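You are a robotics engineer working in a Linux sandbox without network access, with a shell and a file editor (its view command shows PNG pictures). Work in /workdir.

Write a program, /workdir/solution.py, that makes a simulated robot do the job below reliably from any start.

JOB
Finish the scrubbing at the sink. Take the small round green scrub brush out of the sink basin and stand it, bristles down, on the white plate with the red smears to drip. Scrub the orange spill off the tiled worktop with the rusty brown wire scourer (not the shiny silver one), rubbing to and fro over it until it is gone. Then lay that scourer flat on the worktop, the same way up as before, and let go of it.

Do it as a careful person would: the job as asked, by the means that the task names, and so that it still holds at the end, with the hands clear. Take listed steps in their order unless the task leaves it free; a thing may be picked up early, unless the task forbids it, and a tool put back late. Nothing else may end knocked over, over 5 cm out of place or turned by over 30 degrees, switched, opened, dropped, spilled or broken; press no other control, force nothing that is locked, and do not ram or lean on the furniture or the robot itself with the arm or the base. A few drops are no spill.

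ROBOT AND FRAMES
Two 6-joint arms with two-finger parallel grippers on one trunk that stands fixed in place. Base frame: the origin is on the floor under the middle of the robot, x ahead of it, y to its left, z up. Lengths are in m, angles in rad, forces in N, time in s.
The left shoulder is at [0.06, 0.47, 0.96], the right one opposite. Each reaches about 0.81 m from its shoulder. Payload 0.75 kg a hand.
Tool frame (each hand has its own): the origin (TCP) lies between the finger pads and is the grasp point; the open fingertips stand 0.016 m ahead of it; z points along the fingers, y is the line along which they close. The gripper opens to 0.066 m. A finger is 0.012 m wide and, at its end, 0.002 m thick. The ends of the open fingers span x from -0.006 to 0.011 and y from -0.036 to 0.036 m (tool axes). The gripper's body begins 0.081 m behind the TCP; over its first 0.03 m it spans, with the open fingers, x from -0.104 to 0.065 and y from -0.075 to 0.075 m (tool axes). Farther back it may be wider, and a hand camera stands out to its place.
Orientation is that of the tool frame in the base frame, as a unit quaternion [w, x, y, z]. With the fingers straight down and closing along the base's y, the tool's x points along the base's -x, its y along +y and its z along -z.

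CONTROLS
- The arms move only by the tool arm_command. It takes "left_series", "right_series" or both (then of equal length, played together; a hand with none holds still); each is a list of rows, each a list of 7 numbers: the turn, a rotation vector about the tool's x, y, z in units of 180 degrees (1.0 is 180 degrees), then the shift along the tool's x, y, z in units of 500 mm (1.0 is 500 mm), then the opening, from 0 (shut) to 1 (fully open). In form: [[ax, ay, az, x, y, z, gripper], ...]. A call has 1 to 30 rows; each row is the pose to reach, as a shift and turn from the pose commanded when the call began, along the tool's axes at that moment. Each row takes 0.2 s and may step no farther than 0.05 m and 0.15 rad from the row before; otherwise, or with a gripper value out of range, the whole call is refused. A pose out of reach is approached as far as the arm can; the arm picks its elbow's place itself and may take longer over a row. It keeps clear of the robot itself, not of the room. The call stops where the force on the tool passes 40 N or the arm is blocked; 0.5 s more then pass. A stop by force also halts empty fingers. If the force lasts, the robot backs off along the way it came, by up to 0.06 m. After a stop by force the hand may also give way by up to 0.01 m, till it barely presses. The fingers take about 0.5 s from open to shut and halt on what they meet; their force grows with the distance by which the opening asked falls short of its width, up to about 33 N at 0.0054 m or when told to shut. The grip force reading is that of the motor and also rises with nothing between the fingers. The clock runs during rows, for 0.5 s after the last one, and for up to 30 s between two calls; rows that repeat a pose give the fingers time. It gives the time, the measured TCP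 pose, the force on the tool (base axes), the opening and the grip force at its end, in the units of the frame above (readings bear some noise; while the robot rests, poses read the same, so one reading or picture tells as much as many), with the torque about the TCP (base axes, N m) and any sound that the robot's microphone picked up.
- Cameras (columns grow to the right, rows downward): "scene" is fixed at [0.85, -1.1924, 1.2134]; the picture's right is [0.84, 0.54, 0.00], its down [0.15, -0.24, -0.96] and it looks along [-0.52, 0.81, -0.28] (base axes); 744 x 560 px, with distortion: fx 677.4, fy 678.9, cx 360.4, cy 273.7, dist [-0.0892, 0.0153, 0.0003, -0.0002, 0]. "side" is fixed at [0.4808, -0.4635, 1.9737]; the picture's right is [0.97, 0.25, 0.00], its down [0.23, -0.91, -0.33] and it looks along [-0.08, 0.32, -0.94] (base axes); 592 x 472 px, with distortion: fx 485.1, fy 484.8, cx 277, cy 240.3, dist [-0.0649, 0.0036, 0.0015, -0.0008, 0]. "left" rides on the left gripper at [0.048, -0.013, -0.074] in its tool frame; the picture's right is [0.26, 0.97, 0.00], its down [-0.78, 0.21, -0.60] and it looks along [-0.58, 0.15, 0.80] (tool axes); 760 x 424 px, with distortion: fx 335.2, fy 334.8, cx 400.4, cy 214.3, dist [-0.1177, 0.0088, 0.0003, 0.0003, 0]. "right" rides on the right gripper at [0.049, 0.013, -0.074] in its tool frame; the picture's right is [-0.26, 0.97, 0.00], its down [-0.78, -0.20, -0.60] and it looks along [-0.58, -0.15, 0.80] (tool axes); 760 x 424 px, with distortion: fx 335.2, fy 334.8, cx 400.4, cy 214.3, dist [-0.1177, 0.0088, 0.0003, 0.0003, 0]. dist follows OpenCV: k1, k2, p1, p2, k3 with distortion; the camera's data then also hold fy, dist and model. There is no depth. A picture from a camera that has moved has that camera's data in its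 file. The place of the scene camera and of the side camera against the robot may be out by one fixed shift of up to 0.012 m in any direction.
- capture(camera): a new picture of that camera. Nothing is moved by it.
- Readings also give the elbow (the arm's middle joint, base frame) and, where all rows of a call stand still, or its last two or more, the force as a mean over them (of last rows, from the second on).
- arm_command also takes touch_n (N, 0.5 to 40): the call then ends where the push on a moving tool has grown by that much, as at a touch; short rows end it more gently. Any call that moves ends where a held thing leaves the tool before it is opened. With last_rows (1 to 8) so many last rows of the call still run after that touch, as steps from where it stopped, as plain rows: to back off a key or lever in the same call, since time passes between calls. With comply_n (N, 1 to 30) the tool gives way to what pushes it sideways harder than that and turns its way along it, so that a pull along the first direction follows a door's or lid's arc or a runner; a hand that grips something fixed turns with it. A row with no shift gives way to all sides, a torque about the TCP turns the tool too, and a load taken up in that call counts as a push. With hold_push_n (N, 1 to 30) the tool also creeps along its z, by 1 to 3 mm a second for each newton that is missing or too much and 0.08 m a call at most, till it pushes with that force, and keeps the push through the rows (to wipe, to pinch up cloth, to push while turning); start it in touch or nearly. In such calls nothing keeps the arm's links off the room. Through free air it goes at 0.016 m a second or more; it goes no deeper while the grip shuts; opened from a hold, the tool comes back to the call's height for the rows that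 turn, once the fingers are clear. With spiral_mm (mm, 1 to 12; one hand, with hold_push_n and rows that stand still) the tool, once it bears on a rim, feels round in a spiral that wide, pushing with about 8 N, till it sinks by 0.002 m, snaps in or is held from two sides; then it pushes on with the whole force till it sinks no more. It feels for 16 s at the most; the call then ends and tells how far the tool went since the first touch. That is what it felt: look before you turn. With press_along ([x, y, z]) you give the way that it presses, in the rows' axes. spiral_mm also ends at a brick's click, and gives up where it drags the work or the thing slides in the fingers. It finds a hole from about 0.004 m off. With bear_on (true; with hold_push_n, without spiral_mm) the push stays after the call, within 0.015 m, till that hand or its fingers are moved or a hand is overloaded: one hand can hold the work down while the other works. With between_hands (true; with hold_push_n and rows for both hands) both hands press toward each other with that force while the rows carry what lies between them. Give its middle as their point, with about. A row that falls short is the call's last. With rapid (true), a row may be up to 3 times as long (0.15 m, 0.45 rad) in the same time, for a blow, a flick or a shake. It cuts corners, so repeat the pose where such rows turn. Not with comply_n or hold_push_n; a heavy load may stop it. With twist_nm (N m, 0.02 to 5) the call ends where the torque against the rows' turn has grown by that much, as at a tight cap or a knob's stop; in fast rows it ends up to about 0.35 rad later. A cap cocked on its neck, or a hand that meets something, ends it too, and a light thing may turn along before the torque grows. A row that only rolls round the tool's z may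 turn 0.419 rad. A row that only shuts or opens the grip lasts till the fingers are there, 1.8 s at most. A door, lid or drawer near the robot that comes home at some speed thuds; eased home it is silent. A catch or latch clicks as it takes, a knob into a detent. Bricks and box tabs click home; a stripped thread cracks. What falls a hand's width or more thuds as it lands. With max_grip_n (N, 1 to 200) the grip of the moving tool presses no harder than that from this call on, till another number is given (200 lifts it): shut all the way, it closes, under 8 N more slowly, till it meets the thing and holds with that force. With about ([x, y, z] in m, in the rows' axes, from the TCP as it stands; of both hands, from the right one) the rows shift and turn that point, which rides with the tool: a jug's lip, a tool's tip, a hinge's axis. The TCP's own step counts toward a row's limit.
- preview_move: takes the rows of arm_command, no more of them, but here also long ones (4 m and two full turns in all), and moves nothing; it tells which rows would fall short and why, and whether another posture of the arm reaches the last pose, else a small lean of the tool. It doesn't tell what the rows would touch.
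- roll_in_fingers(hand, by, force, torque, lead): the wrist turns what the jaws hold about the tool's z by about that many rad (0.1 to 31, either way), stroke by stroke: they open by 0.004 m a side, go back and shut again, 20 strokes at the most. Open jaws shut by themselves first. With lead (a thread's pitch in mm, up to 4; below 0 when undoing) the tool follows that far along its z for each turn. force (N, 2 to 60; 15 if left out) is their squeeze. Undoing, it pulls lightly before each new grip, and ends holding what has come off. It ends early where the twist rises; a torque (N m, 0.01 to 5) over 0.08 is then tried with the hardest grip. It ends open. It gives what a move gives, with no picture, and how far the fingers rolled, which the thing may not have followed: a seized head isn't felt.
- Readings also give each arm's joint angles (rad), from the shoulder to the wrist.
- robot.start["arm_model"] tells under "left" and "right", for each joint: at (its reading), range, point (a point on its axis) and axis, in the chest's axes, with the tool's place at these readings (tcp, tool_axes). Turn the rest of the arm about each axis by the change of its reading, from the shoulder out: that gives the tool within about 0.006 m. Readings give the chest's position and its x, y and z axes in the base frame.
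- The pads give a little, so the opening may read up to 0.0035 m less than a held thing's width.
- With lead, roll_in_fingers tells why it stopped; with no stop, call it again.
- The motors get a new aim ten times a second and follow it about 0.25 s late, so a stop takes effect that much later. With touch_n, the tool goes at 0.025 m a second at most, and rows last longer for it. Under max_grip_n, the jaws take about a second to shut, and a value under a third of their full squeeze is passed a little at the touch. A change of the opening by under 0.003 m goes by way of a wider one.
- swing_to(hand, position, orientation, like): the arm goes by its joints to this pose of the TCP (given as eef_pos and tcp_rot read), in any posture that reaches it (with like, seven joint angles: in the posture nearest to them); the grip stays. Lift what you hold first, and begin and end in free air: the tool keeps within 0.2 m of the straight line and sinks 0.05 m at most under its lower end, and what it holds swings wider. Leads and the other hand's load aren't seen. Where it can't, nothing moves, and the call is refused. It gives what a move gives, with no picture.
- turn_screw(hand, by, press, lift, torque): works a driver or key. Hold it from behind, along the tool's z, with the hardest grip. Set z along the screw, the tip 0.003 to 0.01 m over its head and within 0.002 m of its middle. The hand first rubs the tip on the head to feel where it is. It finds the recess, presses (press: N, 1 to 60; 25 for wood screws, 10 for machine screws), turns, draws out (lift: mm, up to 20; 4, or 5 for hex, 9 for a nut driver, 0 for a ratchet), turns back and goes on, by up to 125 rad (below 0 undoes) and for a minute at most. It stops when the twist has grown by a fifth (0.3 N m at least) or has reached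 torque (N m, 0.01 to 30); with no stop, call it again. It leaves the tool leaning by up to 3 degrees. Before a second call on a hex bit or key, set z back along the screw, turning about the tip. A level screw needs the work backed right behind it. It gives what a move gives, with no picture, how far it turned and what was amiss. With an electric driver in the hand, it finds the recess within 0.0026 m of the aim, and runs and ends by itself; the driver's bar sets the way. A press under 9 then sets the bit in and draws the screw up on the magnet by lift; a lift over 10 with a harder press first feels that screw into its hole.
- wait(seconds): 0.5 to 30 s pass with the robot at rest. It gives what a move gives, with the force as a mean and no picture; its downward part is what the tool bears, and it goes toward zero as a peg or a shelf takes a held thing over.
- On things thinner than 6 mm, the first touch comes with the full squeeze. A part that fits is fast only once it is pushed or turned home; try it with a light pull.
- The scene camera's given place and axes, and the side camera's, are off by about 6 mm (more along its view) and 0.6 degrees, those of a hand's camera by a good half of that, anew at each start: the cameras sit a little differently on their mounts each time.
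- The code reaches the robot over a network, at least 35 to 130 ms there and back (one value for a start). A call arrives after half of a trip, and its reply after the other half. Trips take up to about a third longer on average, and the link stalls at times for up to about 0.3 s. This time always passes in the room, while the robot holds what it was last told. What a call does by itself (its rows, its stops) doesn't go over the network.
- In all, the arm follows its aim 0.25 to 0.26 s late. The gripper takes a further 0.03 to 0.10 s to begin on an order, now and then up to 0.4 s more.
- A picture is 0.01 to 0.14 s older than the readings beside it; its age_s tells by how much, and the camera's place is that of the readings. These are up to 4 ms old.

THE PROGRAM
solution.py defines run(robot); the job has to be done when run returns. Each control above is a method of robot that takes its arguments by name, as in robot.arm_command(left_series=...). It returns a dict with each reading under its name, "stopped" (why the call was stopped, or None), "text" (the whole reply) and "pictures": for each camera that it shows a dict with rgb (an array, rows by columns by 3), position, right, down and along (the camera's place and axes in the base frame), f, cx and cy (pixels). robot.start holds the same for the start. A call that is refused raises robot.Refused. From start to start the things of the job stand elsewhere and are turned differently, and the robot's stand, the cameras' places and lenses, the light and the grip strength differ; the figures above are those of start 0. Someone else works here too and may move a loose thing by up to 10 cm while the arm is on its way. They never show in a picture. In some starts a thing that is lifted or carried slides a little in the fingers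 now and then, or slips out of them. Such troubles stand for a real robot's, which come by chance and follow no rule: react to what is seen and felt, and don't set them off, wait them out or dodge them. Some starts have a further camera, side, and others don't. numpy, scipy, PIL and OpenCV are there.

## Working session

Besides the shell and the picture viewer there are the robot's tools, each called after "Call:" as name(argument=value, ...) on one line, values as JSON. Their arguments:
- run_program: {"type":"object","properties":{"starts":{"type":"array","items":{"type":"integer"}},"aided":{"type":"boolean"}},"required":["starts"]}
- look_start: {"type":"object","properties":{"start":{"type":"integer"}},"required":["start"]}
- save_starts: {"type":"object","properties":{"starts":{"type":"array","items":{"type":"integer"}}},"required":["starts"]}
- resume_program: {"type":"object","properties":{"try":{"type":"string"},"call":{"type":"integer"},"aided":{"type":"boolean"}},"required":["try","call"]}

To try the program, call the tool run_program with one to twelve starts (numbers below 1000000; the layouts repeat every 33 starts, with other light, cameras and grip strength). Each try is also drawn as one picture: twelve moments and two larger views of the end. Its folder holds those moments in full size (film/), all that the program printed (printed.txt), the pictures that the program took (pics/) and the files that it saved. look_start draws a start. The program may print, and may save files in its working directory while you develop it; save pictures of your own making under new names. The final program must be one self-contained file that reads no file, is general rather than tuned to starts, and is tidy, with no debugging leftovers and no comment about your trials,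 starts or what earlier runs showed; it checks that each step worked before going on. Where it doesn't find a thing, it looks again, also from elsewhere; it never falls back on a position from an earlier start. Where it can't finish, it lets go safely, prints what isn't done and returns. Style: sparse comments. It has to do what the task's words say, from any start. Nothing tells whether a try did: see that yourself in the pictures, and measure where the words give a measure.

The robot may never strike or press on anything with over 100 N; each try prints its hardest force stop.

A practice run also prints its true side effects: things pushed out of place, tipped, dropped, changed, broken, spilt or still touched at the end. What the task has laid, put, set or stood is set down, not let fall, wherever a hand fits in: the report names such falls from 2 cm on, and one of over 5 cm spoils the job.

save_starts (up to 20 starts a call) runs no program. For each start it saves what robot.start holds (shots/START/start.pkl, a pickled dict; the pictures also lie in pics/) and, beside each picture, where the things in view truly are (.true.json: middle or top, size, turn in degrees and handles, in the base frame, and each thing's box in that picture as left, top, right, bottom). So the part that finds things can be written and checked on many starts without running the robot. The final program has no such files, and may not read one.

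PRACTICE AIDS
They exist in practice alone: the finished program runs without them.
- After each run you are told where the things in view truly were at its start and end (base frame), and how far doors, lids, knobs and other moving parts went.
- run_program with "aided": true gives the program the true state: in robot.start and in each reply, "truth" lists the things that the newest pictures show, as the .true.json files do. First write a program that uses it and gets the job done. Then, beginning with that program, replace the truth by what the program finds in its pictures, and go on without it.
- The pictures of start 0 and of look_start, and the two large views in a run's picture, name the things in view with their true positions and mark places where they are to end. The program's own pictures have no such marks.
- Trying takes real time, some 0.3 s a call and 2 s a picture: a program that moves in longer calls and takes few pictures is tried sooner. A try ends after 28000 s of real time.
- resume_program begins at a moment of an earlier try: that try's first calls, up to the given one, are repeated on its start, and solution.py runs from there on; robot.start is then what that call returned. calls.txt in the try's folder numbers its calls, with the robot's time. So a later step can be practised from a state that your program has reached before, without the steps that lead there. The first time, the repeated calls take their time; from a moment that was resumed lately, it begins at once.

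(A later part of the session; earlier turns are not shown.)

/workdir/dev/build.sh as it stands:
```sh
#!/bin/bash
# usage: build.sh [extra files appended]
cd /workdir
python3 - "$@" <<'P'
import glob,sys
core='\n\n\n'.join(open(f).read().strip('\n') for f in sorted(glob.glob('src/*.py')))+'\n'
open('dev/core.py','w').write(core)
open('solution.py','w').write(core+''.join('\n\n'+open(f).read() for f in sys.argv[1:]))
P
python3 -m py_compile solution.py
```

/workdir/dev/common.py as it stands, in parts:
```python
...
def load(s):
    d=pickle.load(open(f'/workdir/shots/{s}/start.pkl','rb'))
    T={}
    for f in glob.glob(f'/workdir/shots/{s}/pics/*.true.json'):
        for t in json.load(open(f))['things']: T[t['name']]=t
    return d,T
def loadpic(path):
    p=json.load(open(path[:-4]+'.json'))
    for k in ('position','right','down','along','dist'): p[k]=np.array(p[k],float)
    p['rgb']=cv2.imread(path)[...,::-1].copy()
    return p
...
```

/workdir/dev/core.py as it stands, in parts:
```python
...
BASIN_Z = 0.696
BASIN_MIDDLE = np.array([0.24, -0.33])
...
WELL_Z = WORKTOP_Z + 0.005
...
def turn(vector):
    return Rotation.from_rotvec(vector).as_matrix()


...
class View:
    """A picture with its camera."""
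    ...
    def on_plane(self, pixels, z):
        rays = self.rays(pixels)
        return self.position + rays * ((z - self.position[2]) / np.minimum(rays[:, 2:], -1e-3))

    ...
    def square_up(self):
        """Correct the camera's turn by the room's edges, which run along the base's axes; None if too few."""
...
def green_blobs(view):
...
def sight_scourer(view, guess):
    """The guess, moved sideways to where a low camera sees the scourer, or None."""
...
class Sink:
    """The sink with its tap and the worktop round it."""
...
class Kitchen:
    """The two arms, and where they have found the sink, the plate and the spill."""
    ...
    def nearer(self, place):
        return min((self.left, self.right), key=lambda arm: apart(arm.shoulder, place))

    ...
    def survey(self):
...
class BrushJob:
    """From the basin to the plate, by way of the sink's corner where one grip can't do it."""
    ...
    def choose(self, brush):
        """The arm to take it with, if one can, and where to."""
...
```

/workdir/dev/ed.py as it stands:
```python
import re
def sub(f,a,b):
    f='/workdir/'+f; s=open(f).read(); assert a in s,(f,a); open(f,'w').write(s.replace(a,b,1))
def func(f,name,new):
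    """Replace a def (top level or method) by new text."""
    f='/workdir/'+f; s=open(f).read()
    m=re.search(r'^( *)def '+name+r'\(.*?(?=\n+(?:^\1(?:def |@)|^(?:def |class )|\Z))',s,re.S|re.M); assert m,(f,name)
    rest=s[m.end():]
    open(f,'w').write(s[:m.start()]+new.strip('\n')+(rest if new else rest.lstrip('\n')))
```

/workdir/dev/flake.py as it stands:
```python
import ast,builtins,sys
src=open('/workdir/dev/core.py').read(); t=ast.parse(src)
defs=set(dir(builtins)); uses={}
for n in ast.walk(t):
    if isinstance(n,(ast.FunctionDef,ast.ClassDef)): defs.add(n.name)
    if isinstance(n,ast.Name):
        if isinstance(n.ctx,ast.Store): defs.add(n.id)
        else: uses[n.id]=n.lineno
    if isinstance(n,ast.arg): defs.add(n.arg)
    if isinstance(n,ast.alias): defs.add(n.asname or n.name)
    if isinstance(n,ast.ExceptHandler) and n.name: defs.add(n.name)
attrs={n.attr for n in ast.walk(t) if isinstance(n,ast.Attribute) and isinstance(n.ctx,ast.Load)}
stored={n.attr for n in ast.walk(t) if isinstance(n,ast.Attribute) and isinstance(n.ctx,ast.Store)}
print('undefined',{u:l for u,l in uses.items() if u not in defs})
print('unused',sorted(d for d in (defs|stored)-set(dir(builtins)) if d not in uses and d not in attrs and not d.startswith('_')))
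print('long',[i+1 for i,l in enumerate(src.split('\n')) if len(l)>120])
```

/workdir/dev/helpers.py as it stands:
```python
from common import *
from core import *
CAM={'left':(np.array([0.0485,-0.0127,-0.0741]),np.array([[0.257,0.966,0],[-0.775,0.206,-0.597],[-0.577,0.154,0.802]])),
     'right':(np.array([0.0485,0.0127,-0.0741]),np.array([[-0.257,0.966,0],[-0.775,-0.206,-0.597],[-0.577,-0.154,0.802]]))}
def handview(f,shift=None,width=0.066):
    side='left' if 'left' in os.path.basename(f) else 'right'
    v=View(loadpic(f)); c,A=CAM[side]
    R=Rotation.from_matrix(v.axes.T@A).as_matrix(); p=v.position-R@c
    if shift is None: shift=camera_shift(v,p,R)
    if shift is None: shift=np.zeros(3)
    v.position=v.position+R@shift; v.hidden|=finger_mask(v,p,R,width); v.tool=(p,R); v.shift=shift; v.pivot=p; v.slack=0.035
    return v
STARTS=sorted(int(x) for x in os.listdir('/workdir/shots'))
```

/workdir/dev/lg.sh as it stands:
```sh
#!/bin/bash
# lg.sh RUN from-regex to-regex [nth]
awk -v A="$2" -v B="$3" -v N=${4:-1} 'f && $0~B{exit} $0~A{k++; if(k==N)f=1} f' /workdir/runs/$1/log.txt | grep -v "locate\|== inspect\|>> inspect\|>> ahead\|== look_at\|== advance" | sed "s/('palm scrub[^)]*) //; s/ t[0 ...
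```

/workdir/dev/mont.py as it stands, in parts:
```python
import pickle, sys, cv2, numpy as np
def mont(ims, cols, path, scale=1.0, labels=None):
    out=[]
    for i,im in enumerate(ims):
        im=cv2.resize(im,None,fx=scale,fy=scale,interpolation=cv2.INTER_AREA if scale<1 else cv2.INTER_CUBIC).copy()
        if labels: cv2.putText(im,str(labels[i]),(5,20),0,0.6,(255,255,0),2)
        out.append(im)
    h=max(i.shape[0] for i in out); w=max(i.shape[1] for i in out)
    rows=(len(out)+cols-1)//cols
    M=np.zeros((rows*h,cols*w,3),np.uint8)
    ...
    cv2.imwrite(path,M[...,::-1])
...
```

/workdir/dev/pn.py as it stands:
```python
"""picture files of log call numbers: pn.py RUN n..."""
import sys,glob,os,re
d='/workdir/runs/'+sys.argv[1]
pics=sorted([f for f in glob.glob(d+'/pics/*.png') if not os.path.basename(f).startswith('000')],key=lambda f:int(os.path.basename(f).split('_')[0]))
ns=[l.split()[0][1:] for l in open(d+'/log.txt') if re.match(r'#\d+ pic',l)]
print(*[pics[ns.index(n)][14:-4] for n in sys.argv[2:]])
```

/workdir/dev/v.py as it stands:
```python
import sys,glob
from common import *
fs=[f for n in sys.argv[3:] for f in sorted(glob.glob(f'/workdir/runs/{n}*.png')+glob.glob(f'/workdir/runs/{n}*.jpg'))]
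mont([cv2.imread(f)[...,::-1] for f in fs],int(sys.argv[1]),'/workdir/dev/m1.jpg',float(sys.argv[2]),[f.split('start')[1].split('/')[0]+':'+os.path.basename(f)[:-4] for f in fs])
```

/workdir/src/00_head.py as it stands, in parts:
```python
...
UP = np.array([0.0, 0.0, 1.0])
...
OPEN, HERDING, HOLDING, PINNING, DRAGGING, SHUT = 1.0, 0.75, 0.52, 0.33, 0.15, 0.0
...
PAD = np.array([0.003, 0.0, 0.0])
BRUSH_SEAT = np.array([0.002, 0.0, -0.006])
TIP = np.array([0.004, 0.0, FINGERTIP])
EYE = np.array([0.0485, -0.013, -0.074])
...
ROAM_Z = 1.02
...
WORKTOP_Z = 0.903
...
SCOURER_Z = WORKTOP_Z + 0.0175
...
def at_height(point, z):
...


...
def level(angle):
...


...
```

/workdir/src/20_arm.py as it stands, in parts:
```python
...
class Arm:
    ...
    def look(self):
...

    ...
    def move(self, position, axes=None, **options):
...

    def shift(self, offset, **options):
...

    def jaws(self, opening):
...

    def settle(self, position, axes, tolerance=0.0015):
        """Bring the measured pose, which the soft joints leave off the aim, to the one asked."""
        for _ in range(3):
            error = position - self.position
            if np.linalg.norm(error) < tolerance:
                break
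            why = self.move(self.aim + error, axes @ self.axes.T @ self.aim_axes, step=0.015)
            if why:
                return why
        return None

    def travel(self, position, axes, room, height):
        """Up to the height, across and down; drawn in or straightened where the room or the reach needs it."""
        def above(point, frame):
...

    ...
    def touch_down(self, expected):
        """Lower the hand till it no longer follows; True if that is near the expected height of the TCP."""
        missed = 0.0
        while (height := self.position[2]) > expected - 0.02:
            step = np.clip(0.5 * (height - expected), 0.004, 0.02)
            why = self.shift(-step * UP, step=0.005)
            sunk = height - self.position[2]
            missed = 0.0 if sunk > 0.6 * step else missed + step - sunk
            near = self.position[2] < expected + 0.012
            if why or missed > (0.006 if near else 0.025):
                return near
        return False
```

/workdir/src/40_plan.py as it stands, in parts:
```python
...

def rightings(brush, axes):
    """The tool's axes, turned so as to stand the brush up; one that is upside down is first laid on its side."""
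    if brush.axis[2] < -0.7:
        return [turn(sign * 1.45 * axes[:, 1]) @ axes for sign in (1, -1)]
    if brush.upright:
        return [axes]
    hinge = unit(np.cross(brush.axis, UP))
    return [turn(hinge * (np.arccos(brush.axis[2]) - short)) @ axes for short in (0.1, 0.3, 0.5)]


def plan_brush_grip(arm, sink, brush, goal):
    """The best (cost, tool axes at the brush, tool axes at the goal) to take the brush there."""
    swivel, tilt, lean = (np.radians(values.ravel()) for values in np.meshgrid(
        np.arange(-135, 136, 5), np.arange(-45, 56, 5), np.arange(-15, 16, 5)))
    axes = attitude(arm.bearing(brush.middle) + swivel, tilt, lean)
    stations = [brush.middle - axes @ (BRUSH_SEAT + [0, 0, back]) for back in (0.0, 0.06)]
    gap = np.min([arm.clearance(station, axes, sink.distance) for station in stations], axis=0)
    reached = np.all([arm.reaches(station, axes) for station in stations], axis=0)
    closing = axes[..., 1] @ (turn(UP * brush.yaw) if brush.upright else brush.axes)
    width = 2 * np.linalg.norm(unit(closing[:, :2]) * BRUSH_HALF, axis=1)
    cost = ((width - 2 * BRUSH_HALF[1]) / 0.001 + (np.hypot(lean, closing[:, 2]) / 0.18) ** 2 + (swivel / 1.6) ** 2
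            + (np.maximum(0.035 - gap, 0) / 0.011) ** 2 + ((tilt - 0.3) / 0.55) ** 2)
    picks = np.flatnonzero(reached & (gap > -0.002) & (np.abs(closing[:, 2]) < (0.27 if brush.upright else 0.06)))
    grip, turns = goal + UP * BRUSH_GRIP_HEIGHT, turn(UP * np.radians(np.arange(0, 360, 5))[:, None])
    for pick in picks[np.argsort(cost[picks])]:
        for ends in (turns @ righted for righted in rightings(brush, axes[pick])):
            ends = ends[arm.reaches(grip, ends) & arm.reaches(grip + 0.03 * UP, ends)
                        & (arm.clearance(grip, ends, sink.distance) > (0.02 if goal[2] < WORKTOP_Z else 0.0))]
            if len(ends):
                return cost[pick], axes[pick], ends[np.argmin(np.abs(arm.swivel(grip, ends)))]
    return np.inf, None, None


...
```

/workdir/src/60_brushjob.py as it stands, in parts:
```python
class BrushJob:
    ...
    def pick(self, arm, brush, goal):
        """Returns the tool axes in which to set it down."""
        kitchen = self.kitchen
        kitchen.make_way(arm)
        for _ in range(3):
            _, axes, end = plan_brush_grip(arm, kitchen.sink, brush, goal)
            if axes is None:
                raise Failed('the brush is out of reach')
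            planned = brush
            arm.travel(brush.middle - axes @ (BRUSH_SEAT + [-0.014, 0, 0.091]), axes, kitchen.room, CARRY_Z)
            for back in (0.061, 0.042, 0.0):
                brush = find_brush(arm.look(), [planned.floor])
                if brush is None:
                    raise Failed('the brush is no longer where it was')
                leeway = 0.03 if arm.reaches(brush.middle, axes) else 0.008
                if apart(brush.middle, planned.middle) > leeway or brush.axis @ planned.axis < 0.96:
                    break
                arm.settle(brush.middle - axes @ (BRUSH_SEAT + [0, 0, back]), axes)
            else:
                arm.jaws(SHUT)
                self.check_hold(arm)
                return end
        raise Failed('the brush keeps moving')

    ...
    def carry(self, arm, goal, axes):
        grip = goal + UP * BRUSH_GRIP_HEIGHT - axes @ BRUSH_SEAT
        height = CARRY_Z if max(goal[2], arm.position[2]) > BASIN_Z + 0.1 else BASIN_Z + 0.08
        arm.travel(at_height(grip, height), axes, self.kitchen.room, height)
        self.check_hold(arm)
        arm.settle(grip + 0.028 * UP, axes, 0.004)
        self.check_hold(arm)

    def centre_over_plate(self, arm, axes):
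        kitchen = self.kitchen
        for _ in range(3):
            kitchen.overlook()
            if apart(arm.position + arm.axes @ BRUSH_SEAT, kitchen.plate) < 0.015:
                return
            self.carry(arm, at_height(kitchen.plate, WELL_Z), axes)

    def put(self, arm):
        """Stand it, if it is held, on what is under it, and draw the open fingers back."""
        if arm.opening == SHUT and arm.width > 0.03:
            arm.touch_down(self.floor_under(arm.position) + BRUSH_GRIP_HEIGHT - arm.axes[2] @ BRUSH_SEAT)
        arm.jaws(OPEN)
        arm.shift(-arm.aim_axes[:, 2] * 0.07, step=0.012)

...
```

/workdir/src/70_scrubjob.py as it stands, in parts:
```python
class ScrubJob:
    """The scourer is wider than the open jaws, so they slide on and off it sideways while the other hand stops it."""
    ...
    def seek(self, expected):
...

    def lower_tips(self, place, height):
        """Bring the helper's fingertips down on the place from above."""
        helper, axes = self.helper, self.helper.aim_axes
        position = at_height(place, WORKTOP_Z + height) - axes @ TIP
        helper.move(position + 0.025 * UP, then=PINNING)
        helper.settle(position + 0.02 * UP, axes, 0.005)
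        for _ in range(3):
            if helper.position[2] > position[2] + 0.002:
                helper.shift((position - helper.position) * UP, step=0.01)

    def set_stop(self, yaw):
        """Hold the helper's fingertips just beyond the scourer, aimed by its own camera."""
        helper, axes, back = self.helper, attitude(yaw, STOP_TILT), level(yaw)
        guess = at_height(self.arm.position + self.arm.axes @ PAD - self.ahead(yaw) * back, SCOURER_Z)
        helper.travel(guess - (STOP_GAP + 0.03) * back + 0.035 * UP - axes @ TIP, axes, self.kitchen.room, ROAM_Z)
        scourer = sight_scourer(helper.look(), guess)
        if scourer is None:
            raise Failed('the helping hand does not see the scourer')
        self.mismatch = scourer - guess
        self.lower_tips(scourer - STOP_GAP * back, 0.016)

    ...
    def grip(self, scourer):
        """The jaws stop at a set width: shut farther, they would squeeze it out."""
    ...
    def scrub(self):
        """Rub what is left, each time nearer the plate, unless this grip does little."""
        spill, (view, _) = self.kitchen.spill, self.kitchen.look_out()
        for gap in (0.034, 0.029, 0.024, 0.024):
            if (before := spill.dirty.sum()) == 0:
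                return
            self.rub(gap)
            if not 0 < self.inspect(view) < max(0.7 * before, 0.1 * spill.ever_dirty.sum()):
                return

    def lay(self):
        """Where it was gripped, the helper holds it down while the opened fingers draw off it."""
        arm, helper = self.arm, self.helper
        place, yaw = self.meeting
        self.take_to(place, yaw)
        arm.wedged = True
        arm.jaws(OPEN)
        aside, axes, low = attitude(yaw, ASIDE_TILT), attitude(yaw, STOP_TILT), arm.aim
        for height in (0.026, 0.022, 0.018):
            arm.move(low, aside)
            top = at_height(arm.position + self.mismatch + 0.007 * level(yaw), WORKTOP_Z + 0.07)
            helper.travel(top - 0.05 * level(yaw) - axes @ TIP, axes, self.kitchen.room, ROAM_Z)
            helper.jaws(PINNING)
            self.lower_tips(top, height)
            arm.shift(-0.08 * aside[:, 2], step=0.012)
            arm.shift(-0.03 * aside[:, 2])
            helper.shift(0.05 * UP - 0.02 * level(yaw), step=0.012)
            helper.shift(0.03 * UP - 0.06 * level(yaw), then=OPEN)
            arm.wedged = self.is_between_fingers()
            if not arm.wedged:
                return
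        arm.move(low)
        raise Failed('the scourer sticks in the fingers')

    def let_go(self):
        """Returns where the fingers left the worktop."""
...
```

```bash
cd /workdir/dev; cat > p.py <<'E'
from ed import *
A='src/20_arm.py'; S='src/70_scrubjob.py'; B='src/60_brushjob.py'; P='src/40_plan.py'
sub(A,'''            why = self.move(self.aim + error, axes @ self.axes.T @ self.aim_axes, step=0.015)
''','''            lead = np.clip(self.aim + error - position, [-0.02, -0.02, -0.011], 0.03)
            why = self.move(position + lead, axes @ self.axes.T @ self.aim_axes, step=0.015)
''')
sub(A,'''            if why or missed > (0.006 if near else 0.025):
''','''            if why or missed > (0.006 if near else 0.025) or (near and self.reading[self.side + '_force'][2] > 18):
''')
sub(S,'(0.034, 0.029, 0.024, 0.024)','(0.041, 0.034, 0.028, 0.024)')
func(S,'lower_tips','''
    def lower_tips(self, place, height):
        """Bring the helper's fingertips down on the place from above."""
        helper, axes = self.helper, self.helper.aim_axes
        position = at_height(place, WORKTOP_Z + height) - axes @ TIP
        helper.move(position + 0.025 * UP, then=PINNING)
        helper.settle(position + 0.02 * UP, axes, 0.005)
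        for _ in range(3):
            if (drop := min(helper.position[2] - position[2], 0.032 + helper.aim[2] - helper.position[2])) > 0.002:
                helper.shift(-drop * UP, step=0.01)

    def sight(self, guess):
        view = self.helper.look()
        view.slack = 0.05
        view.square_up()
        return sight_scourer(view, guess)
''')
sub(S,'scourer = sight_scourer(helper.look(), guess)','scourer = self.sight(guess)')
sub(S,'''            top = at_height(arm.position + self.mismatch + 0.007 * level(yaw), WORKTOP_Z + 0.07)
            helper.travel(top - 0.05 * level(yaw) - axes @ TIP, axes, self.kitchen.room, ROAM_Z)
            helper.jaws(PINNING)
            self.lower_tips(top, height)
''','''            guess = at_height(arm.position + self.mismatch, SCOURER_Z)
            helper.travel(guess + 0.052 * UP - 0.043 * level(yaw) - axes @ TIP, axes, self.kitchen.room, ROAM_Z)
            scourer = self.sight(guess - self.lead * level(yaw))
            helper.jaws(PINNING)
            self.lower_tips((guess if scourer is None else scourer + self.lead * level(yaw)) + 0.007 * level(yaw), height)
''')
sub('src/00_head.py','BRUSH_SEAT = np.array([0.002, 0.0, -0.006])\n','')
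sub(P,'def rightings(','''def seat(axes, back=0.0):
    """From the TCP to the middle of the brush in the fingers; a leaning hand takes it less deep."""
    return 0.002 * axes[..., 0] + (back - 0.006 + 0.03 * np.abs(axes[..., 2, 1:2])) * axes[..., 2]


def rightings(''')
sub(P,'axes @ (BRUSH_SEAT + [0, 0, back])','seat(axes, back)')
sub(B,'axes @ (BRUSH_SEAT + [-0.014, 0, 0.091])','seat(axes, 0.091) + 0.014 * axes[:, 0]')
sub(B,'axes @ (BRUSH_SEAT + [0, 0, back])','seat(axes, back)')
sub(B,'- axes @ BRUSH_SEAT','- seat(axes)')
sub(B,'arm.axes @ BRUSH_SEAT','seat(arm.axes)')
sub(B,'arm.axes[2] @ BRUSH_SEAT','seat(arm.axes)[2]')
E
python3 p.py; grep -n BRUSH_SEAT ../src/*.py; cat e17.py; ./build.sh dev/dbg.py; python3 flake.py
```

```text
def _run(robot):
    global GRIP_TILT
    k = Kitchen(robot); k.survey(); job = ScrubJob(k)
    scourer = job.seek([]); out = []
    rng = np.random.default_rng(int(scourer[0] * 1e6))
    for GRIP_TILT in np.concatenate([rng.permutation([-0.3, -0.15, 0.0]) for _ in range(2)]):
        job.meeting, job.lead = None, 0.0
        try:
            job.grip(scourer); arm = job.arm
            res = 'lead %.0f F%.0f' % (job.lead * 1e3, arm.squeeze)
            job.take_to(arm.position, job.meeting[1])
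            job.ahead(job.meeting[1])
        except Failed as e:
            res = 'FAIL ' + str(e)[-28:]
        out.append(' '.join([str(GRIP_TILT), '()' if job.meeting is not None else '', res]))
        open('cases.txt', 'w').write('\n'.join(out) + '\n')
        scourer = job.seek([scourer if job.meeting is None else job.let_go()])
undefined {}
unused []
long [1540]
```

```bash
cd /workdir/dev; cat > p.py <<'E'
from ed import *
S='src/70_scrubjob.py'
sub(S,'self.sight(guess - self.lead * level(yaw))','self.sight(guess)')
sub(S,'else scourer + self.lead * level(yaw))','else scourer)')
E
python3 p.py; cat > e18.py <<'E'
def _run(robot):
    k = Kitchen(robot); k.survey(); job = ScrubJob(k)
    scourer = job.seek([])
    low = ScrubJob.lower_tips
    def lt(s, place, height):
        low(s, place, height)
        if height > 0.017: s.arm.look()
    ScrubJob.lower_tips = lt
    for _ in range(2):
        job.meeting, job.lead = None, 0.0
        try: job.grip(scourer)
        except Failed as e: pass
        scourer = job.seek([scourer if job.meeting is None else job.let_go()])
E
./build.sh dev/dbg.py dev/e18.py; python3 flake.py
```

```text
undefined {}
unused []
long []
```

Call:
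run_program(starts=[141,131,132,134,133,136], aided=true)

```text
start 141: the program ran to its end; ended at 156 s after 123 calls; force stops 0; side effects: none; picture: runs/074_start141/film.png
truly, at the start (base frame, m): palm scrub brush middle [0.501, -0.174, 0.723], turned 27.0 degrees; side plate middle [0.55, 0.12, 0.913], turned -90.0 degrees; worn rusty scourer middle [0.382, 0.295, 0.92], turned 27.0 degrees; dish brush middle [0.685, 0.275, 0.923], turned -86.0 degrees
truly, at the end (base frame, m): palm scrub brush middle [0.501, -0.174, 0.723], turned 27.0 degrees; side plate middle [0.55, 0.12, 0.913], turned -90.0 degrees; worn rusty scourer middle [0.337, 0.177, 0.92]
truly, parts that move: top drawer slides from 0 (shut) to 640 (open) mm: 0 at the start, 0 to 0 on the way, 0 at the end; cream cleanser flip lid turns from 0 (shut) to 150 (open) degrees: -0 at the start, -0 to -0 on the way, -0 at the end; second drawer slides from 0 (shut) to 640 (open) mm: 0 at the start, 0 to 0 on the way, 0 at the end
real 416 s; failures: []

start 131: the program ran to its end; ended at 173 s after 143 calls; force stops 0; side effects: none; picture: runs/074_start131/film.png
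truly, at the start (base frame, m): palm scrub brush middle [0.649, -0.415, 0.723], turned 32.0 degrees; side plate middle [0.55, -0.08, 0.913], turned -90.0 degrees; worn rusty scourer middle [0.393, 0.157, 0.92], turned 139.0 degrees; tiled worktop top [0.62, 0.57, 0.903], turned -90.0 degrees; top drawer middle [0.552, 0.12, 0.767], slid to 0.0 (shut 0.0, open 0.64); cereal bowl middle [0.6, 0.3, 0.937], turned -90.0 degrees; dish brush middle [0.685, 0.075, 0.923], turned -86.0 degrees
truly, at the end (base frame, m): palm scrub brush middle [0.649, -0.415, 0.723], turned 32.0 degrees; side plate middle [0.55, -0.08, 0.913], turned -90.0 degrees; worn rusty scourer middle [0.341, 0.014, 0.921]; tiled worktop top [0.62, 0.57, 0.903], turned -90.0 degrees
truly, parts that move: top drawer slides from 0 (shut) to 640 (open) mm: 0 at the start, 0 to 0 on the way, 0 at the end; cream cleanser flip lid turns from 0 (shut) to 150 (open) degrees: -0 at the start, -0 to -0 on the way, -0 at the end; second drawer slides from 0 (shut) to 640 (open) mm: 0 at the start, 0 to 0 on the way, 0 at the end
real 434 s; failures: []

start 132: the program ran to its end; ended at 185 s after 150 calls; force stops 0; side effects: none; picture: runs/074_start132/film.png
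truly, at the start (base frame, m): palm scrub brush middle [0.68, -0.418, 0.723], turned -172.0 degrees; side plate middle [0.55, -0.08, 0.913], turned -90.0 degrees; worn rusty scourer middle [0.404, 0.105, 0.92], turned -20.0 degrees; tiled worktop top [0.62, 0.57, 0.903], turned -90.0 degrees; cereal bowl middle [0.6, 0.3, 0.937], turned -90.0 degrees; top drawer middle [0.552, 0.12, 0.767], slid to 0.0 (shut 0.0, open 0.64); dish brush middle [0.685, 0.075, 0.923], turned -86.0 degrees
truly, at the end (base frame, m): palm scrub brush middle [0.68, -0.418, 0.723], turned -172.0 degrees; side plate middle [0.55, -0.08, 0.913], turned -90.0 degrees; worn rusty scourer middle [0.346, -0.011, 0.92]; tiled worktop top [0.62, 0.57, 0.903], turned -90.0 degrees; rubber sink stopper middle [0.37, 0.55, 0.917], turned -90.0 degrees; sponge middle [0.4, 0.75, 0.919], turned -90.0 degrees; cereal bowl middle [0.6, 0.3, 0.937], turned -90.0 degrees
truly, parts that move: top drawer slides from 0 (shut) to 640 (open) mm: 0 at the start, 0 to 0 on the way, 0 at the end; cream cleanser flip lid turns from 0 (shut) to 150 (open) degrees: -0 at the start, -0 to -0 on the way, -0 at the end
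real 490 s; failures: []

start 134: the program ran to its end; ended at 182 s after 145 calls; force stops 0; side effects: none; picture: runs/074_start134/film.png
truly, at the start (base frame, m): palm scrub brush middle [0.7, -0.432, 0.723], turned 153.0 degrees; side plate middle [0.55, -0.08, 0.913], turned -90.0 degrees; worn rusty scourer middle [0.373, 0.2, 0.92], turned -106.0 degrees; tiled worktop top [0.62, 0.57, 0.903], turned -90.0 degrees; cereal bowl middle [0.6, 0.3, 0.937], turned -90.0 degrees; top drawer middle [0.552, 0.12, 0.767], slid to 0.0 (shut 0.0, open 0.64); dish brush middle [0.685, 0.075, 0.923], turned -86.0 degrees
truly, at the end (base frame, m): palm scrub brush middle [0.7, -0.432, 0.723], turned 153.0 degrees; side plate middle [0.55, -0.08, 0.913], turned -90.0 degrees; worn rusty scourer middle [0.346, -0.004, 0.92]; tiled worktop top [0.62, 0.57, 0.903], turned -90.0 degrees; rubber sink stopper middle [0.37, 0.55, 0.917], turned -90.0 degrees; sponge middle [0.4, 0.75, 0.919], turned -90.0 degrees; cereal bowl middle [0.6, 0.3, 0.937], turned -90.0 degrees
truly, parts that move: top drawer slides from 0 (shut) to 640 (open) mm: 0 at the start, 0 to 0 on the way, 0 at the end; cream cleanser flip lid turns from 0 (shut) to 150 (open) degrees: -0 at the start, -0 to -0 on the way, -0 at the end; second drawer slides from 0 (shut) to 640 (open) mm: 0 at the start, 0 to 0 on the way, 0 at the end
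real 451 s; failures: ['the scourer did not come between the fingers']

start 133: the program ran to its end; ended at 157 s after 123 calls; force stops 0; side effects: none; picture: runs/074_start133/film.png
truly, at the start (base frame, m): palm scrub brush middle [0.659, -0.24, 0.723], turned 67.0 degrees; side plate middle [0.55, 0.12, 0.913], turned -90.0 degrees; worn rusty scourer middle [0.476, 0.303, 0.92], turned 50.0 degrees; dish brush middle [0.685, 0.275, 0.923], turned -86.0 degrees; top drawer middle [0.552, 0.32, 0.767], slid to 0.0 (shut 0.0, open 0.64); cereal bowl middle [0.6, 0.5, 0.937], turned -90.0 degrees; dish rack middle [0.68, -0.975, 0.966], turned 0.0 degrees
truly, at the end (base frame, m): palm scrub brush middle [0.659, -0.24, 0.723], turned 67.0 degrees; side plate middle [0.55, 0.12, 0.913], turned -90.0 degrees; worn rusty scourer middle [0.371, 0.178, 0.92]; dish brush middle [0.685, 0.275, 0.923], turned -86.0 degrees
truly, parts that move: top drawer slides from 0 (shut) to 640 (open) mm: 0 at the start, 0 to 0 on the way, 0 at the end; cream cleanser flip lid turns from 0 (shut) to 150 (open) degrees: -0 at the start, -0 to -0 on the way, -0 at the end; second drawer slides from 0 (shut) to 640 (open) mm: 0 at the start, 0 to 0 on the way, 0 at the end; spray bottle trigger turns from 0 (shut) to 20 (open) degrees: -0 at the start, -0 to -0 on the way, -0 at the end
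real 425 s; failures: []

start 136: the program ran to its end; ended at 165 s after 121 calls; force stops 0; side effects: none; picture: runs/074_start136/film.png
truly, at the start (base frame, m): palm scrub brush middle [0.526, -0.195, 0.723], turned -39.0 degrees; side plate middle [0.55, 0.22, 0.913], turned -90.0 degrees; worn rusty scourer middle [0.429, 0.398, 0.92], turned -95.0 degrees; dish brush middle [0.685, 0.375, 0.923], turned -86.0 degrees; cereal bowl middle [0.6, 0.6, 0.937], turned -90.0 degrees; top drawer middle [0.552, 0.42, 0.767], slid to 0.0 (shut 0.0, open 0.64)
truly, at the end (base frame, m): palm scrub brush middle [0.526, -0.195, 0.723], turned -39.0 degrees; side plate middle [0.55, 0.22, 0.913], turned -90.0 degrees; worn rusty scourer middle [0.313, 0.223, 0.92]
truly, parts that move: top drawer slides from 0 (shut) to 640 (open) mm: 0 at the start, 0 to 0 on the way, 0 at the end; cream cleanser flip lid turns from 0 (shut) to 150 (open) degrees: -0 at the start, -0 to -0 on the way, -0 at the end; second drawer slides from 0 (shut) to 640 (open) mm: 0 at the start, 0 to 0 on the way, 0 at the end
real 423 s; failures: []
```

```bash
cd /workdir/dev; A=""; for s in 141 131 132 134 133 136; do r=074_start$s; ns=$(awk '/>> lower_tips/{f=($NF>0.017)} f&&/ pic /{print substr($1,2); f=0}' ../runs/$r/log.txt); A="$A $(python3 pn.py $r $ns)"; echo $s $(grep -c "sight_scourer None" ../runs/$r/log.txt); done; python3 v.py 4 0.45 $A; ./lg.sh 074_start134 ">> set_stop" ">> seek" 1
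```

```text
141 0
131 0
132 0
134 0
133 0
136 0

>> set_stop -.7284 | right S[.342 .014 .92]) f[.3392 .0169] A.03292
#48 l n16 [.2659 .0824 .9718] y-41 t55 lag [-.8 3.1 3.7] Fz 1.2 
>> sight [.3381 .0156] | left S[.342 .014 .92])
 == sight_scourer [.3309 .0059]
 == sight [.3309 .0059]
>> lower_tips [.2898 .0425] .016
#50 l n2 [.2825 .0513 .9607] y-42 t55 lag [.6 1.6 4.1] Fz 1.8 w .0216 .0 {'then': .33} 
#51 l n1 [.2828 .05 .9531] y-42 t54 lag [1.6 2.0 5.7] Fz 2.8 w .0216 .1 
#52 l n3 [.2836 .0463 .9354] y-41 t55 lag [2.4 -1.7 9.5] Fz 5.2 w .0216 .2 
#53 l n1 [.2834 .0455 .9314] y-42 t55 lag [2.2 -2.5 9.4] Fz 6.2 w .0216 .1 
>> feed -.7284 | right S[.342 .014 .92]) f[.3391 .0169] A.03249
#55 l n4 [.2942 .0353 .9275] y-42 t54 lag [-1.9 .6 5.5] Fz 2.0 w .0216 .1 | right S[.343 .013 .92]) f[.3399 .016] A.03119
#57 l n5 [.3066 .022 .9309] y-42 t54 lag [-4.5 .6 5.0] Fz 3.3 w .0216 .2 | right S[.354 .004 .922]) f[.3522 .005] A.01572
#59 l n4 [.3171 .01 .9313] y-42 t54 lag [-6.3 -.4 4.9] Fz 1.6 w .0215 .0 | right S[.364 -.004 .921]) f[.3624 -.0046] A.005827
#61 l n2 [.3224 .0038 .9309] y-42 t54 lag [-7.5 -.8 4.4] Fz 3.1 w .0215 .1 | right S[.37 -.009 .922]) f[.3691 -.0101] A-.002813
 == feed -.002813
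#63 r n1 [.3695 -.0098 .9281] y-42 t-16 lag [4.9 -6.4 -7.6] Fz -.3 w .0361 12.1 {'then': .52} 
#64 l n3 [.3102 .0178 .93] y-42 t54 lag [-1.0 -3.4 3.5] Fz -7.6 w .0215 .1 
#65 l n4 [.2887 .0406 .9715] y-42 t55 lag [-.2 -.6 5.0] Fz -6.6 w .0657 .0 {'then': 1.0} 
#66 r n3 [.3648 -.007 .927] y-42 t1 lag [.2 -3.6 -8.7] Fz -3.6 w .0361 11.9 
>> let_go
>> lay
#67 r n1 [.3566 -.0077 .9191] y-42 t1 lag [8.2 -4.9 1.9] Fz 10.3 w .0364 12.7 
#68 r n1 [.3531 -.0074 .9172] y-42 t1 lag [4.7 -4.6 .0] Fz 8.4 {'then': 1.0} 
#69 r n5 [.3492 -.0051 .9151] y-42 t-24 lag [.8 -2.3 -2.1] Fz 4.1 
#70 l n5 [.2937 .0178 .9954] y-41 t55 lag [1.4 1.1 10.3] Fz 5.7 w .0657 .0 
>> sight [.3323 -.019] | left S[.347 -.004 .922])
 == sight_scourer [.3402 -.0076]
 == sight [.3402 -.0076]
#72 l n1 [.2924 .0178 .9933] y-41 t55 lag [.1 1.1 8.2] Fz 4.8 w .0215 .1 {'then': .33} 
>> lower_tips [.3455 -.0123] .026
#73 l n2 [.3342 -.0008 .97] y-42 t55 lag [-3.3 4.4 3.4] Fz 2.0 w .0215 .0 {'then': .33} 
#74 l n1 [.3391 -.0061 .9624] y-42 t54 lag [-1.6 3.5 4.3] Fz 2.0 w .0215 .0 
#75 l n3 [.3415 -.0105 .9504] y-42 t55 lag [.8 -.9 13.1] Fz 7.3 w .0215 .1 
#76 l n1 [.342 -.0112 .9468] y-42 t56 lag [1.3 -1.6 18.3] Fz 9.9 w .0215 .0 
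#77 l n1 [.3425 -.0125 .9442] y-42 t56 lag [1.8 -2.9 20.9] Fz 11.1 w .0213 .0 | right S[.349 -.006 .919])
#79 r n7 [.3732 -.0264 .9803] y-41 t-25 lag [-1.1 -.5 -8.9] Fz -7.6 
#80 r n1 [.3842 -.0341 1.0038] y-42 t-25 lag [.1 .5 -12.4] Fz -10.1 
#81 l n5 [.3269 .0014 .9766] y-42 t54 lag [1.1 -2.3 3.3] Fz -5.8 w .0215 .1 
#82 l n3 [.2812 .0424 1.0076] y-42 t55 lag [.2 -1.3 4.3] Fz -5.2 w .0655 .0 {'then': 1.0} 
>> is_between_fingers | right S[.342 -.002 .92]) fNone
 == is_between_fingers False
 == let_go [.3484 -.0028]
```

View /workdir/dev/m1.jpg

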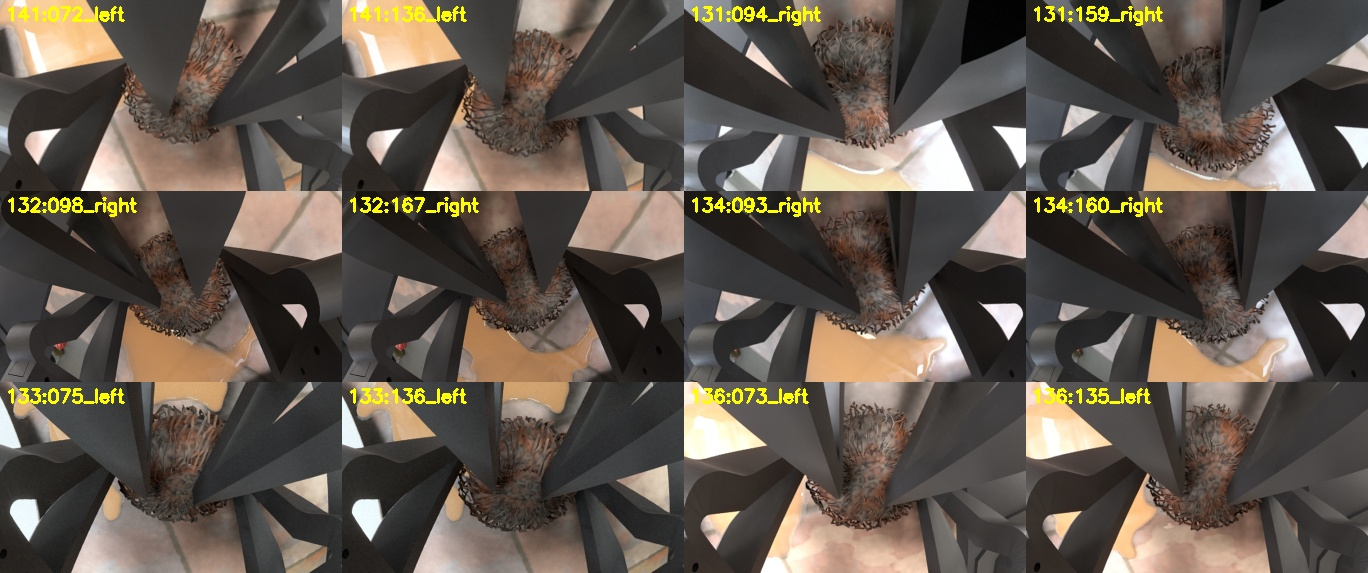

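```bash
cd /workdir/dev; ./lg.sh 074_start134 ">> set_stop" ">> lay" 2
```

```text
>> set_stop -.7284 | right S[.342 -.002 .92]) f[.3395 -.0008] A.03321
#104 l n16 [.2636 .0664 .972] y-42 t55 lag [-4.0 4.1 3.9] Fz 1.6 w .0655 .0 
>> sight [.339 -.0014] | left S[.342 -.002 .92])
 == sight_scourer [.3313 -.0118]
 == sight [.3313 -.0118]
>> lower_tips [.2903 .0248] .016
#106 l n2 [.2789 .0341 .9625] y-41 t55 lag [-3.4 2.2 5.9] Fz 1.4 w .0215 .0 {'then': .33} 
#107 l n1 [.2821 .0317 .9515] y-42 t54 lag [-3.6 1.9 5.9] Fz 3.8 w .0215 .0 
#108 l n2 [.2843 .0281 .9363] y-42 t55 lag [-1.4 -1.7 10.6] Fz 5.0 w .0215 .0 
#109 l n1 [.2856 .0284 .9308] y-42 t55 lag [-.1 -1.4 9.9] Fz 6.0 w .0215 .0 
>> feed -.7284 | right S[.342 -.002 .92]) f[.339 -.0005] A.03337
#111 l n4 [.2986 .0181 .926] y-42 t54 lag [-2.0 1.6 5.1] Fz 2.1 w .0216 .4 | right S[.346 -.006 .92]) f[.344 -.0036] A.02746
#113 l n5 [.3115 .0023 .9297] y-42 t54 lag [-4.0 -.8 4.8] Fz 2.8 w .0216 .0 | right S[.357 -.014 .921]) f[.355 -.0137] A.01506
#115 l n4 [.3204 -.0077 .93] y-42 t54 lag [-7.1 -.2 4.0] Fz 3.9 w .0216 .1 | right S[.364 -.02 .921]) f[.3641 -.0202] A.007961
#117 l n3 [.3274 -.0154 .9296] y-43 t54 lag [-7.8 -1.0 2.8] Fz 4.0 w .0216 .0 | right S[.37 -.024 .921]) f[.3708 -.0248] A.003842
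#119 l n2 [.3305 -.0195 .9303] y-43 t54 lag [-10.0 -.3 2.3] Fz 3.2 w .0215 .1 | right S[.372 -.026 .921]) f[.3731 -.027] A.002215
#121 l n2 [.3347 -.0262 .9337] y-43 t54 lag [-10.1 -3.2 5.2] Fz 3.8 w .0211 .1 | right S[.385 -.034 .925]) f[.3871 -.0395] A-.02175
!! feed the scourer did not come between the fingers
#123 l n3 [.3239 -.0095 .93] y-42 t54 lag [-2.3 -3.1 1.5] Fz -6.2 w .0212 .1 
#124 l n4 [.3054 .0127 .972] y-42 t54 lag [1.6 -.9 3.5] Fz -6.0 w .0655 .0 {'then': 1.0} 
!! grip the scourer did not come between the fingers
>> let_go
>> is_between_fingers | right S[.368 -.026 .922]) f[.3667 -.0243 .9265]
 == is_between_fingers True
```

```bash
cd /workdir/dev; cat tplan.py | head -30; cat > tt.py <<'E'
import pickle,sys,types,json
from core import *
def setup(py):
    st=pickle.load(open('/workdir/shots/0/start.pkl','rb')); r=types.SimpleNamespace(start=st)
    k=Kitchen(r); k.left.skews=[];k.right.skews=[]
    k.plate=np.array([0.55,py]); k.sink=Sink([0.385,py-0.105]); k.worker=k.nearer(k.plate-[0,0.02]); k.helper=k.worker.other
    return k
def tipped(p,head,floor,a=2.02):
    ax=turn(UP*(head+np.pi/2))@turn([a,0,0])
    return types.SimpleNamespace(middle=at_height(p,floor+0.026),axes=ax,axis=ax[:,2],yaw=head+np.pi/2,upright=False,floor=floor)
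if __name__=='__main__':
  for py in (-0.08,0.12,0.22):
    k=setup(py); j=BrushJob(k); print('plate',py,k.worker.side)
    c=k.sink.corner+BASIN_MIDDLE
    for name,p,fl in [('plate',k.plate,WELL_Z),('spill',k.plate+[-.16,.03],WELL_Z),('corner',k.plate+[-.13,-.07],WELL_Z),('left',k.plate+[-.05,.15],WELL_Z)]+[(f'b{o}',c+o,BASIN_Z) for o in ([0,.1],[0,-.1],[.1,.15],[.1,0],[-.1,.15],[-.1,0],[0,.22],[.14,.1],[-.14,.1])]:
        row=''
        for h in range(0,360,20):
            arm,goal=j.choose(tipped(p,np.radians(h),fl))[:2]
            row+=' .' if arm is None else arm.side[0].upper()+('p' if goal[2]==WELL_Z else 'b' if goal[2]==BASIN_Z else 'w')
            row+=' '
        print(f'{name:14}',row,flush=True)
E
grep -h -m2 "== seek_white" ../runs/072_start148/log.txt ../runs/074_start131/log.txt; OMP_NUM_THREADS=1 timeout 550 python3 tt.py
```

```text
from common import *
from core import *
import time
class R: pass
for s in range(33):
    d,T=load(s); r=R(); r.start=d
    k=Kitchen(r); P=np.array(T['side plate']['centre'][:2]); S=np.array(T['worn rusty scourer']['centre'])
    sink=Sink(P+[-0.16,-0.145]); w=k.nearer(P-[0,0.02]); h=w.other; P=P+[0.028,0.005]
    t=time.time()
    try: place,yaw=plan_meeting(w,h,sink,P,S)
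    except Failed as e: print(s,P,e); continue
    t=time.time()-t
    inl=unit(S-place)@level(yaw); wr=w.reaches(S+0.04*level(yaw)+0.04*UP,attitude(yaw))
    extra=''
    if not(apart(S,place)<0.025 or (inl>0.85 and wr)):
        try:
            a,y,b=plan_push((w,h),S,place,0.035,[P]); extra=f'{a.side} yaw {np.degrees(y):.0f} back {np.degrees(np.arctan2(b[1],b[0])):.0f} course {np.degrees(np.arctan2(*(S-place)[1::-1])):.0f}'
        except Failed as e: extra=str(e)
    print(s,P,w.side[0],S[:2],place[:2].round(3),round(np.degrees(yaw)),'d%.2f'%apart(S,place),'%.2f'%inl,wr,extra,'%.1fs'%t)
   == seek_white ([0.3916, 0.0185], View)
   == seek_white ([0.552, 0.1686], View)
   == seek_white ([0.3887, -0.2285], View)
   == seek_white ([0.5523, -0.0842], View)
plate -0.08 right
plate           .  .  .  .  .  .  . Rp Rp Rp Rp Rp Rp Rp Rp Rp  .  . 
spill           .  . Lw Lw Lw Lw Rp Rp Rp Rp Rp Rp Rp Rp Rp Rp Rp Rp 
corner         Rp  .  .  . Rp Rp Rp Rp Rp Rp Rp Rp Rp Rp Rp Rp Rp Rp 
left            .  . Lw Lw Lw Lw Lw Lw Lw Rp Rp Rp Rp Rp Rp  .  .  . 
b[0, 0.1]       .  .  .  .  . Rp Rb Rp Rp Rp Rp Rb Rb Rb Rb Rp  .  . 
b[0, -0.1]      .  .  . Rp Rb Rb Rb Rb Rp Rp Rp Rp Rp Rp  .  .  .  . 
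b[0.1, 0.15]    .  .  .  .  .  .  . Rb Rb Rb Rb Rb Rb  .  .  .  .  . 
b[0.1, 0]       .  .  .  .  .  . Rb Rb Rb Rb Rb Rb Rb  .  .  .  .  . 
b[-0.1, 0.15]   .  .  .  .  .  .  .  .  .  .  .  . Rp Rb Rb Rb Rb Rp 
b[-0.1, 0]     Rp Rp Rb Rb Rb Rb Rp  .  .  .  .  . Rp Rb Rb Rb Rp Rp 
b[0, 0.22]      .  .  .  .  .  .  .  .  .  . Rp Rb Rb Rb Rb Rp  .  . 
b[0.14, 0.1]    .  .  .  .  .  .  .  . Rb Rb Rp Rb  .  .  .  .  .  . 
b[-0.14, 0.1]  Rb Rb Rb Rb Rp  .  .  .  .  .  .  .  .  . Rb Rb Rb Rb 
plate 0.12 left
plate           .  .  . Lp Lp Lp Lp Lp Lp Lp Lp Lp Lp  .  .  .  .  . 
spill          Lp Lp Lp Lp Lp Lp Lp Lp Lp Lp Lp Lp Lp Lp Lp Rw  . Lp 
corner          . Lp Lp Lp Lp Lp Lp Lp Lp Lp Lp Lp Lp Rw Rw Rw Rw  . 
left            . Lp Lp Lp Lp Lp Lp Lp Lp Lp Lp Lp Lp Lp Lp Lp  .  . 
b[0, 0.1]       .  .  .  .  .  .  .  .  .  .  . Rb Rb Rb Rb  .  .  . 
b[0, -0.1]      .  .  .  . Rb Rb Rb Rb Rb  . Rb Rb Rb  .  .  .  .  . 
b[0.1, 0.15]    .  .  .  .  .  .  .  .  .  .  .  .  .  .  .  .  .  . 
b[0.1, 0]       .  .  .  .  .  .  . Rb Rb Rb Rb Rb Rb  .  .  .  .  . 
b[-0.1, 0.15]   .  .  .  .  .  .  .  .  .  .  .  .  . Rb Rb Rb Rb  . 
b[-0.1, 0]      .  .  . Rb Rb Rb  .  .  .  .  .  . Rb Rb Rb Rb Rb  . 
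b[0, 0.22]      .  .  .  .  .  .  .  .  .  .  . Rb Rb Rb  .  .  .  . 
b[0.14, 0.1]    .  .  .  .  .  .  .  .  .  .  .  .  .  .  .  .  .  . 
b[-0.14, 0.1]   .  .  .  .  .  .  .  .  .  .  .  .  .  . Rb Rb Rb Rb 
plate 0.22 left
plate           .  . Lp Lp Lp Lp Lp Lp Lp Lp Lp Lp Lp Lp  .  .  .  . 
spill          Lp Lp Lp Lp Lp Lp Lp Lp Lp Lp Lp Lp Lp Lp Lp Lp Lp Lp 
corner         Lp Lp Lp Lp Lp Lp Lp Lp Lp Lp Lp Lp Lp Lp Lp  .  .  . 
left            . Lp Lp Lp Lp Lp Lp Lp Lp Lp Lp Lp Lp Lp Lp Lp Lp  . 
b[0, 0.1]       .  .  .  .  .  .  .  .  .  .  . Rb Rb Rb  .  .  .  . 
b[0, -0.1]      .  .  .  .  . Rb Rb Rb Rb  .  . Rb Rb  .  .  .  .  . 
b[0.1, 0.15]    .  .  .  .  .  .  .  .  .  .  .  .  .  .  .  .  .  . 
b[0.1, 0]       .  .  .  .  .  .  .  .  .  .  .  .  .  .  .  .  .  . 
b[-0.1, 0.15]   .  .  .  .  .  .  .  .  .  .  .  .  . Rb Rb Rb  .  . 
```

```bash
cd /workdir/dev; grep -n " pic " ../runs/056_start137/log.txt | tail -14 | cut -c1-90; cat > q.py <<'E'
import glob
from core import *
import helpers
from common import loadpic
fs=sorted(glob.glob('/workdir/runs/056_start137/pics/*.png'))[-12:]
for f in fs:
    v=helpers.handview(f) if 'left' in f or 'right' in f else View(loadpic(f))
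    print(f[-14:],[(int(b.sum()),v.on_plane(np.argwhere(b).mean(0)[::-1],BASIN_Z+0.02)[0][:2].round(2).tolist(),v.on_plane(np.argwhere(b).mean(0)[::-1],WORKTOP_Z+0.02)[0][:2].round(2).tolist()) for b in green_blobs(v)])
E
python3 q.py
```

```text
115:#44 pic left ('palm scrub', [0.466, -0.014, 0.942], 29.0, 0) ('worn rusty', [0.404, 0.
120:#48 pic left ('palm scrub', [0.466, -0.014, 0.942], 29.0, 0) ('worn rusty', [0.404, 0.
125:#52 pic left ('palm scrub', [0.466, -0.014, 0.942], 29.0, 0) ('worn rusty', [0.404, 0.
143:#61 pic left ('palm scrub', [0.411, 0.117, 0.93], 28.0, 167) ('worn rusty', [0.404, 0.
148:#62 pic side ('palm scrub', [0.411, 0.117, 0.93], 28.0, 167) ('worn rusty', [0.404, 0.
151:#63 pic scene ('palm scrub', [0.411, 0.117, 0.93], 28.0, 167) ('worn rusty', [0.404, 0
156:#65 pic left ('palm scrub', [0.411, 0.117, 0.93], 28.0, 167) ('worn rusty', [0.404, 0.
165:#68 pic right ('palm scrub', [0.411, 0.117, 0.93], 28.0, 167) ('worn rusty', [0.404, 0
172:#70 pic right ('palm scrub', [0.411, 0.117, 0.93], 28.0, 167) ('worn rusty', [0.404, 0
179:#72 pic right ('palm scrub', [0.411, 0.117, 0.93], 28.0, 167) ('worn rusty', [0.404, 0
186:#74 pic right ('palm scrub', [0.411, 0.117, 0.93], 28.0, 167) ('worn rusty', [0.404, 0
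195:#77 pic left ('palm scrub', [0.411, 0.117, 0.93], 28.0, 167) ('worn rusty', [0.404, 0.
202:#79 pic left ('palm scrub', [0.411, 0.117, 0.93], 28.0, 167) ('worn rusty', [0.404, 0.
209:#81 pic left ('palm scrub', [0.411, 0.117, 0.93], 28.0, 167) ('worn rusty', [0.404, 0.
s/062_left.png [(23182, [0.84, 0.05], [0.5, -0.01]), (5169, [149.13, 235.68], [38.66, 60.63])]
s/073_left.png []
s/074_side.png []
/075_scene.png [(1896, [1.52, 3.21], [1.1, 1.64]), (219, [0.39, 0.66], [0.41, 0.08])]
s/077_left.png []
/081_right.png []
/084_right.png []
/086_right.png []
/088_right.png []
s/092_left.png []
s/094_left.png []
s/097_left.png [(4017, [1.41, 1.18], [0.92, 0.79])]
```

```bash
cd /workdir/dev; python3 v.py 2 0.8 056_start137/pics/{073_left,077_left,094_left,097_left}; cat > q.py <<'E'
import glob
from core import *
from common import loadpic
for s in (0,1,4,5):
  v=View(loadpic(f'/workdir/shots/{s}/pics/000_scene.png'))
  print(v.position,[(int(b.sum()),v.on_plane(np.argwhere(b).mean(0)[::-1],WORKTOP_Z+0.02)[0][:2].round(2).tolist()) for b in green_blobs(v)])
E
python3 q.py
```

```text
[ 0.85   -1.1924  1.2134] [(1388, [0.75, -0.72])]
[ 0.5963 -0.789   1.3239] [(1184, [0.64, -0.41]), (519, [1.11, 1.83])]
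[ 0.8756 -0.7687  1.2514] [(1251, [0.65, -0.4])]
[ 0.4084 -0.8512  1.1429] [(1637, [0.49, -0.55]), (1601, [1.61, 3.32]), (233, [3.27, 9.08])]
```

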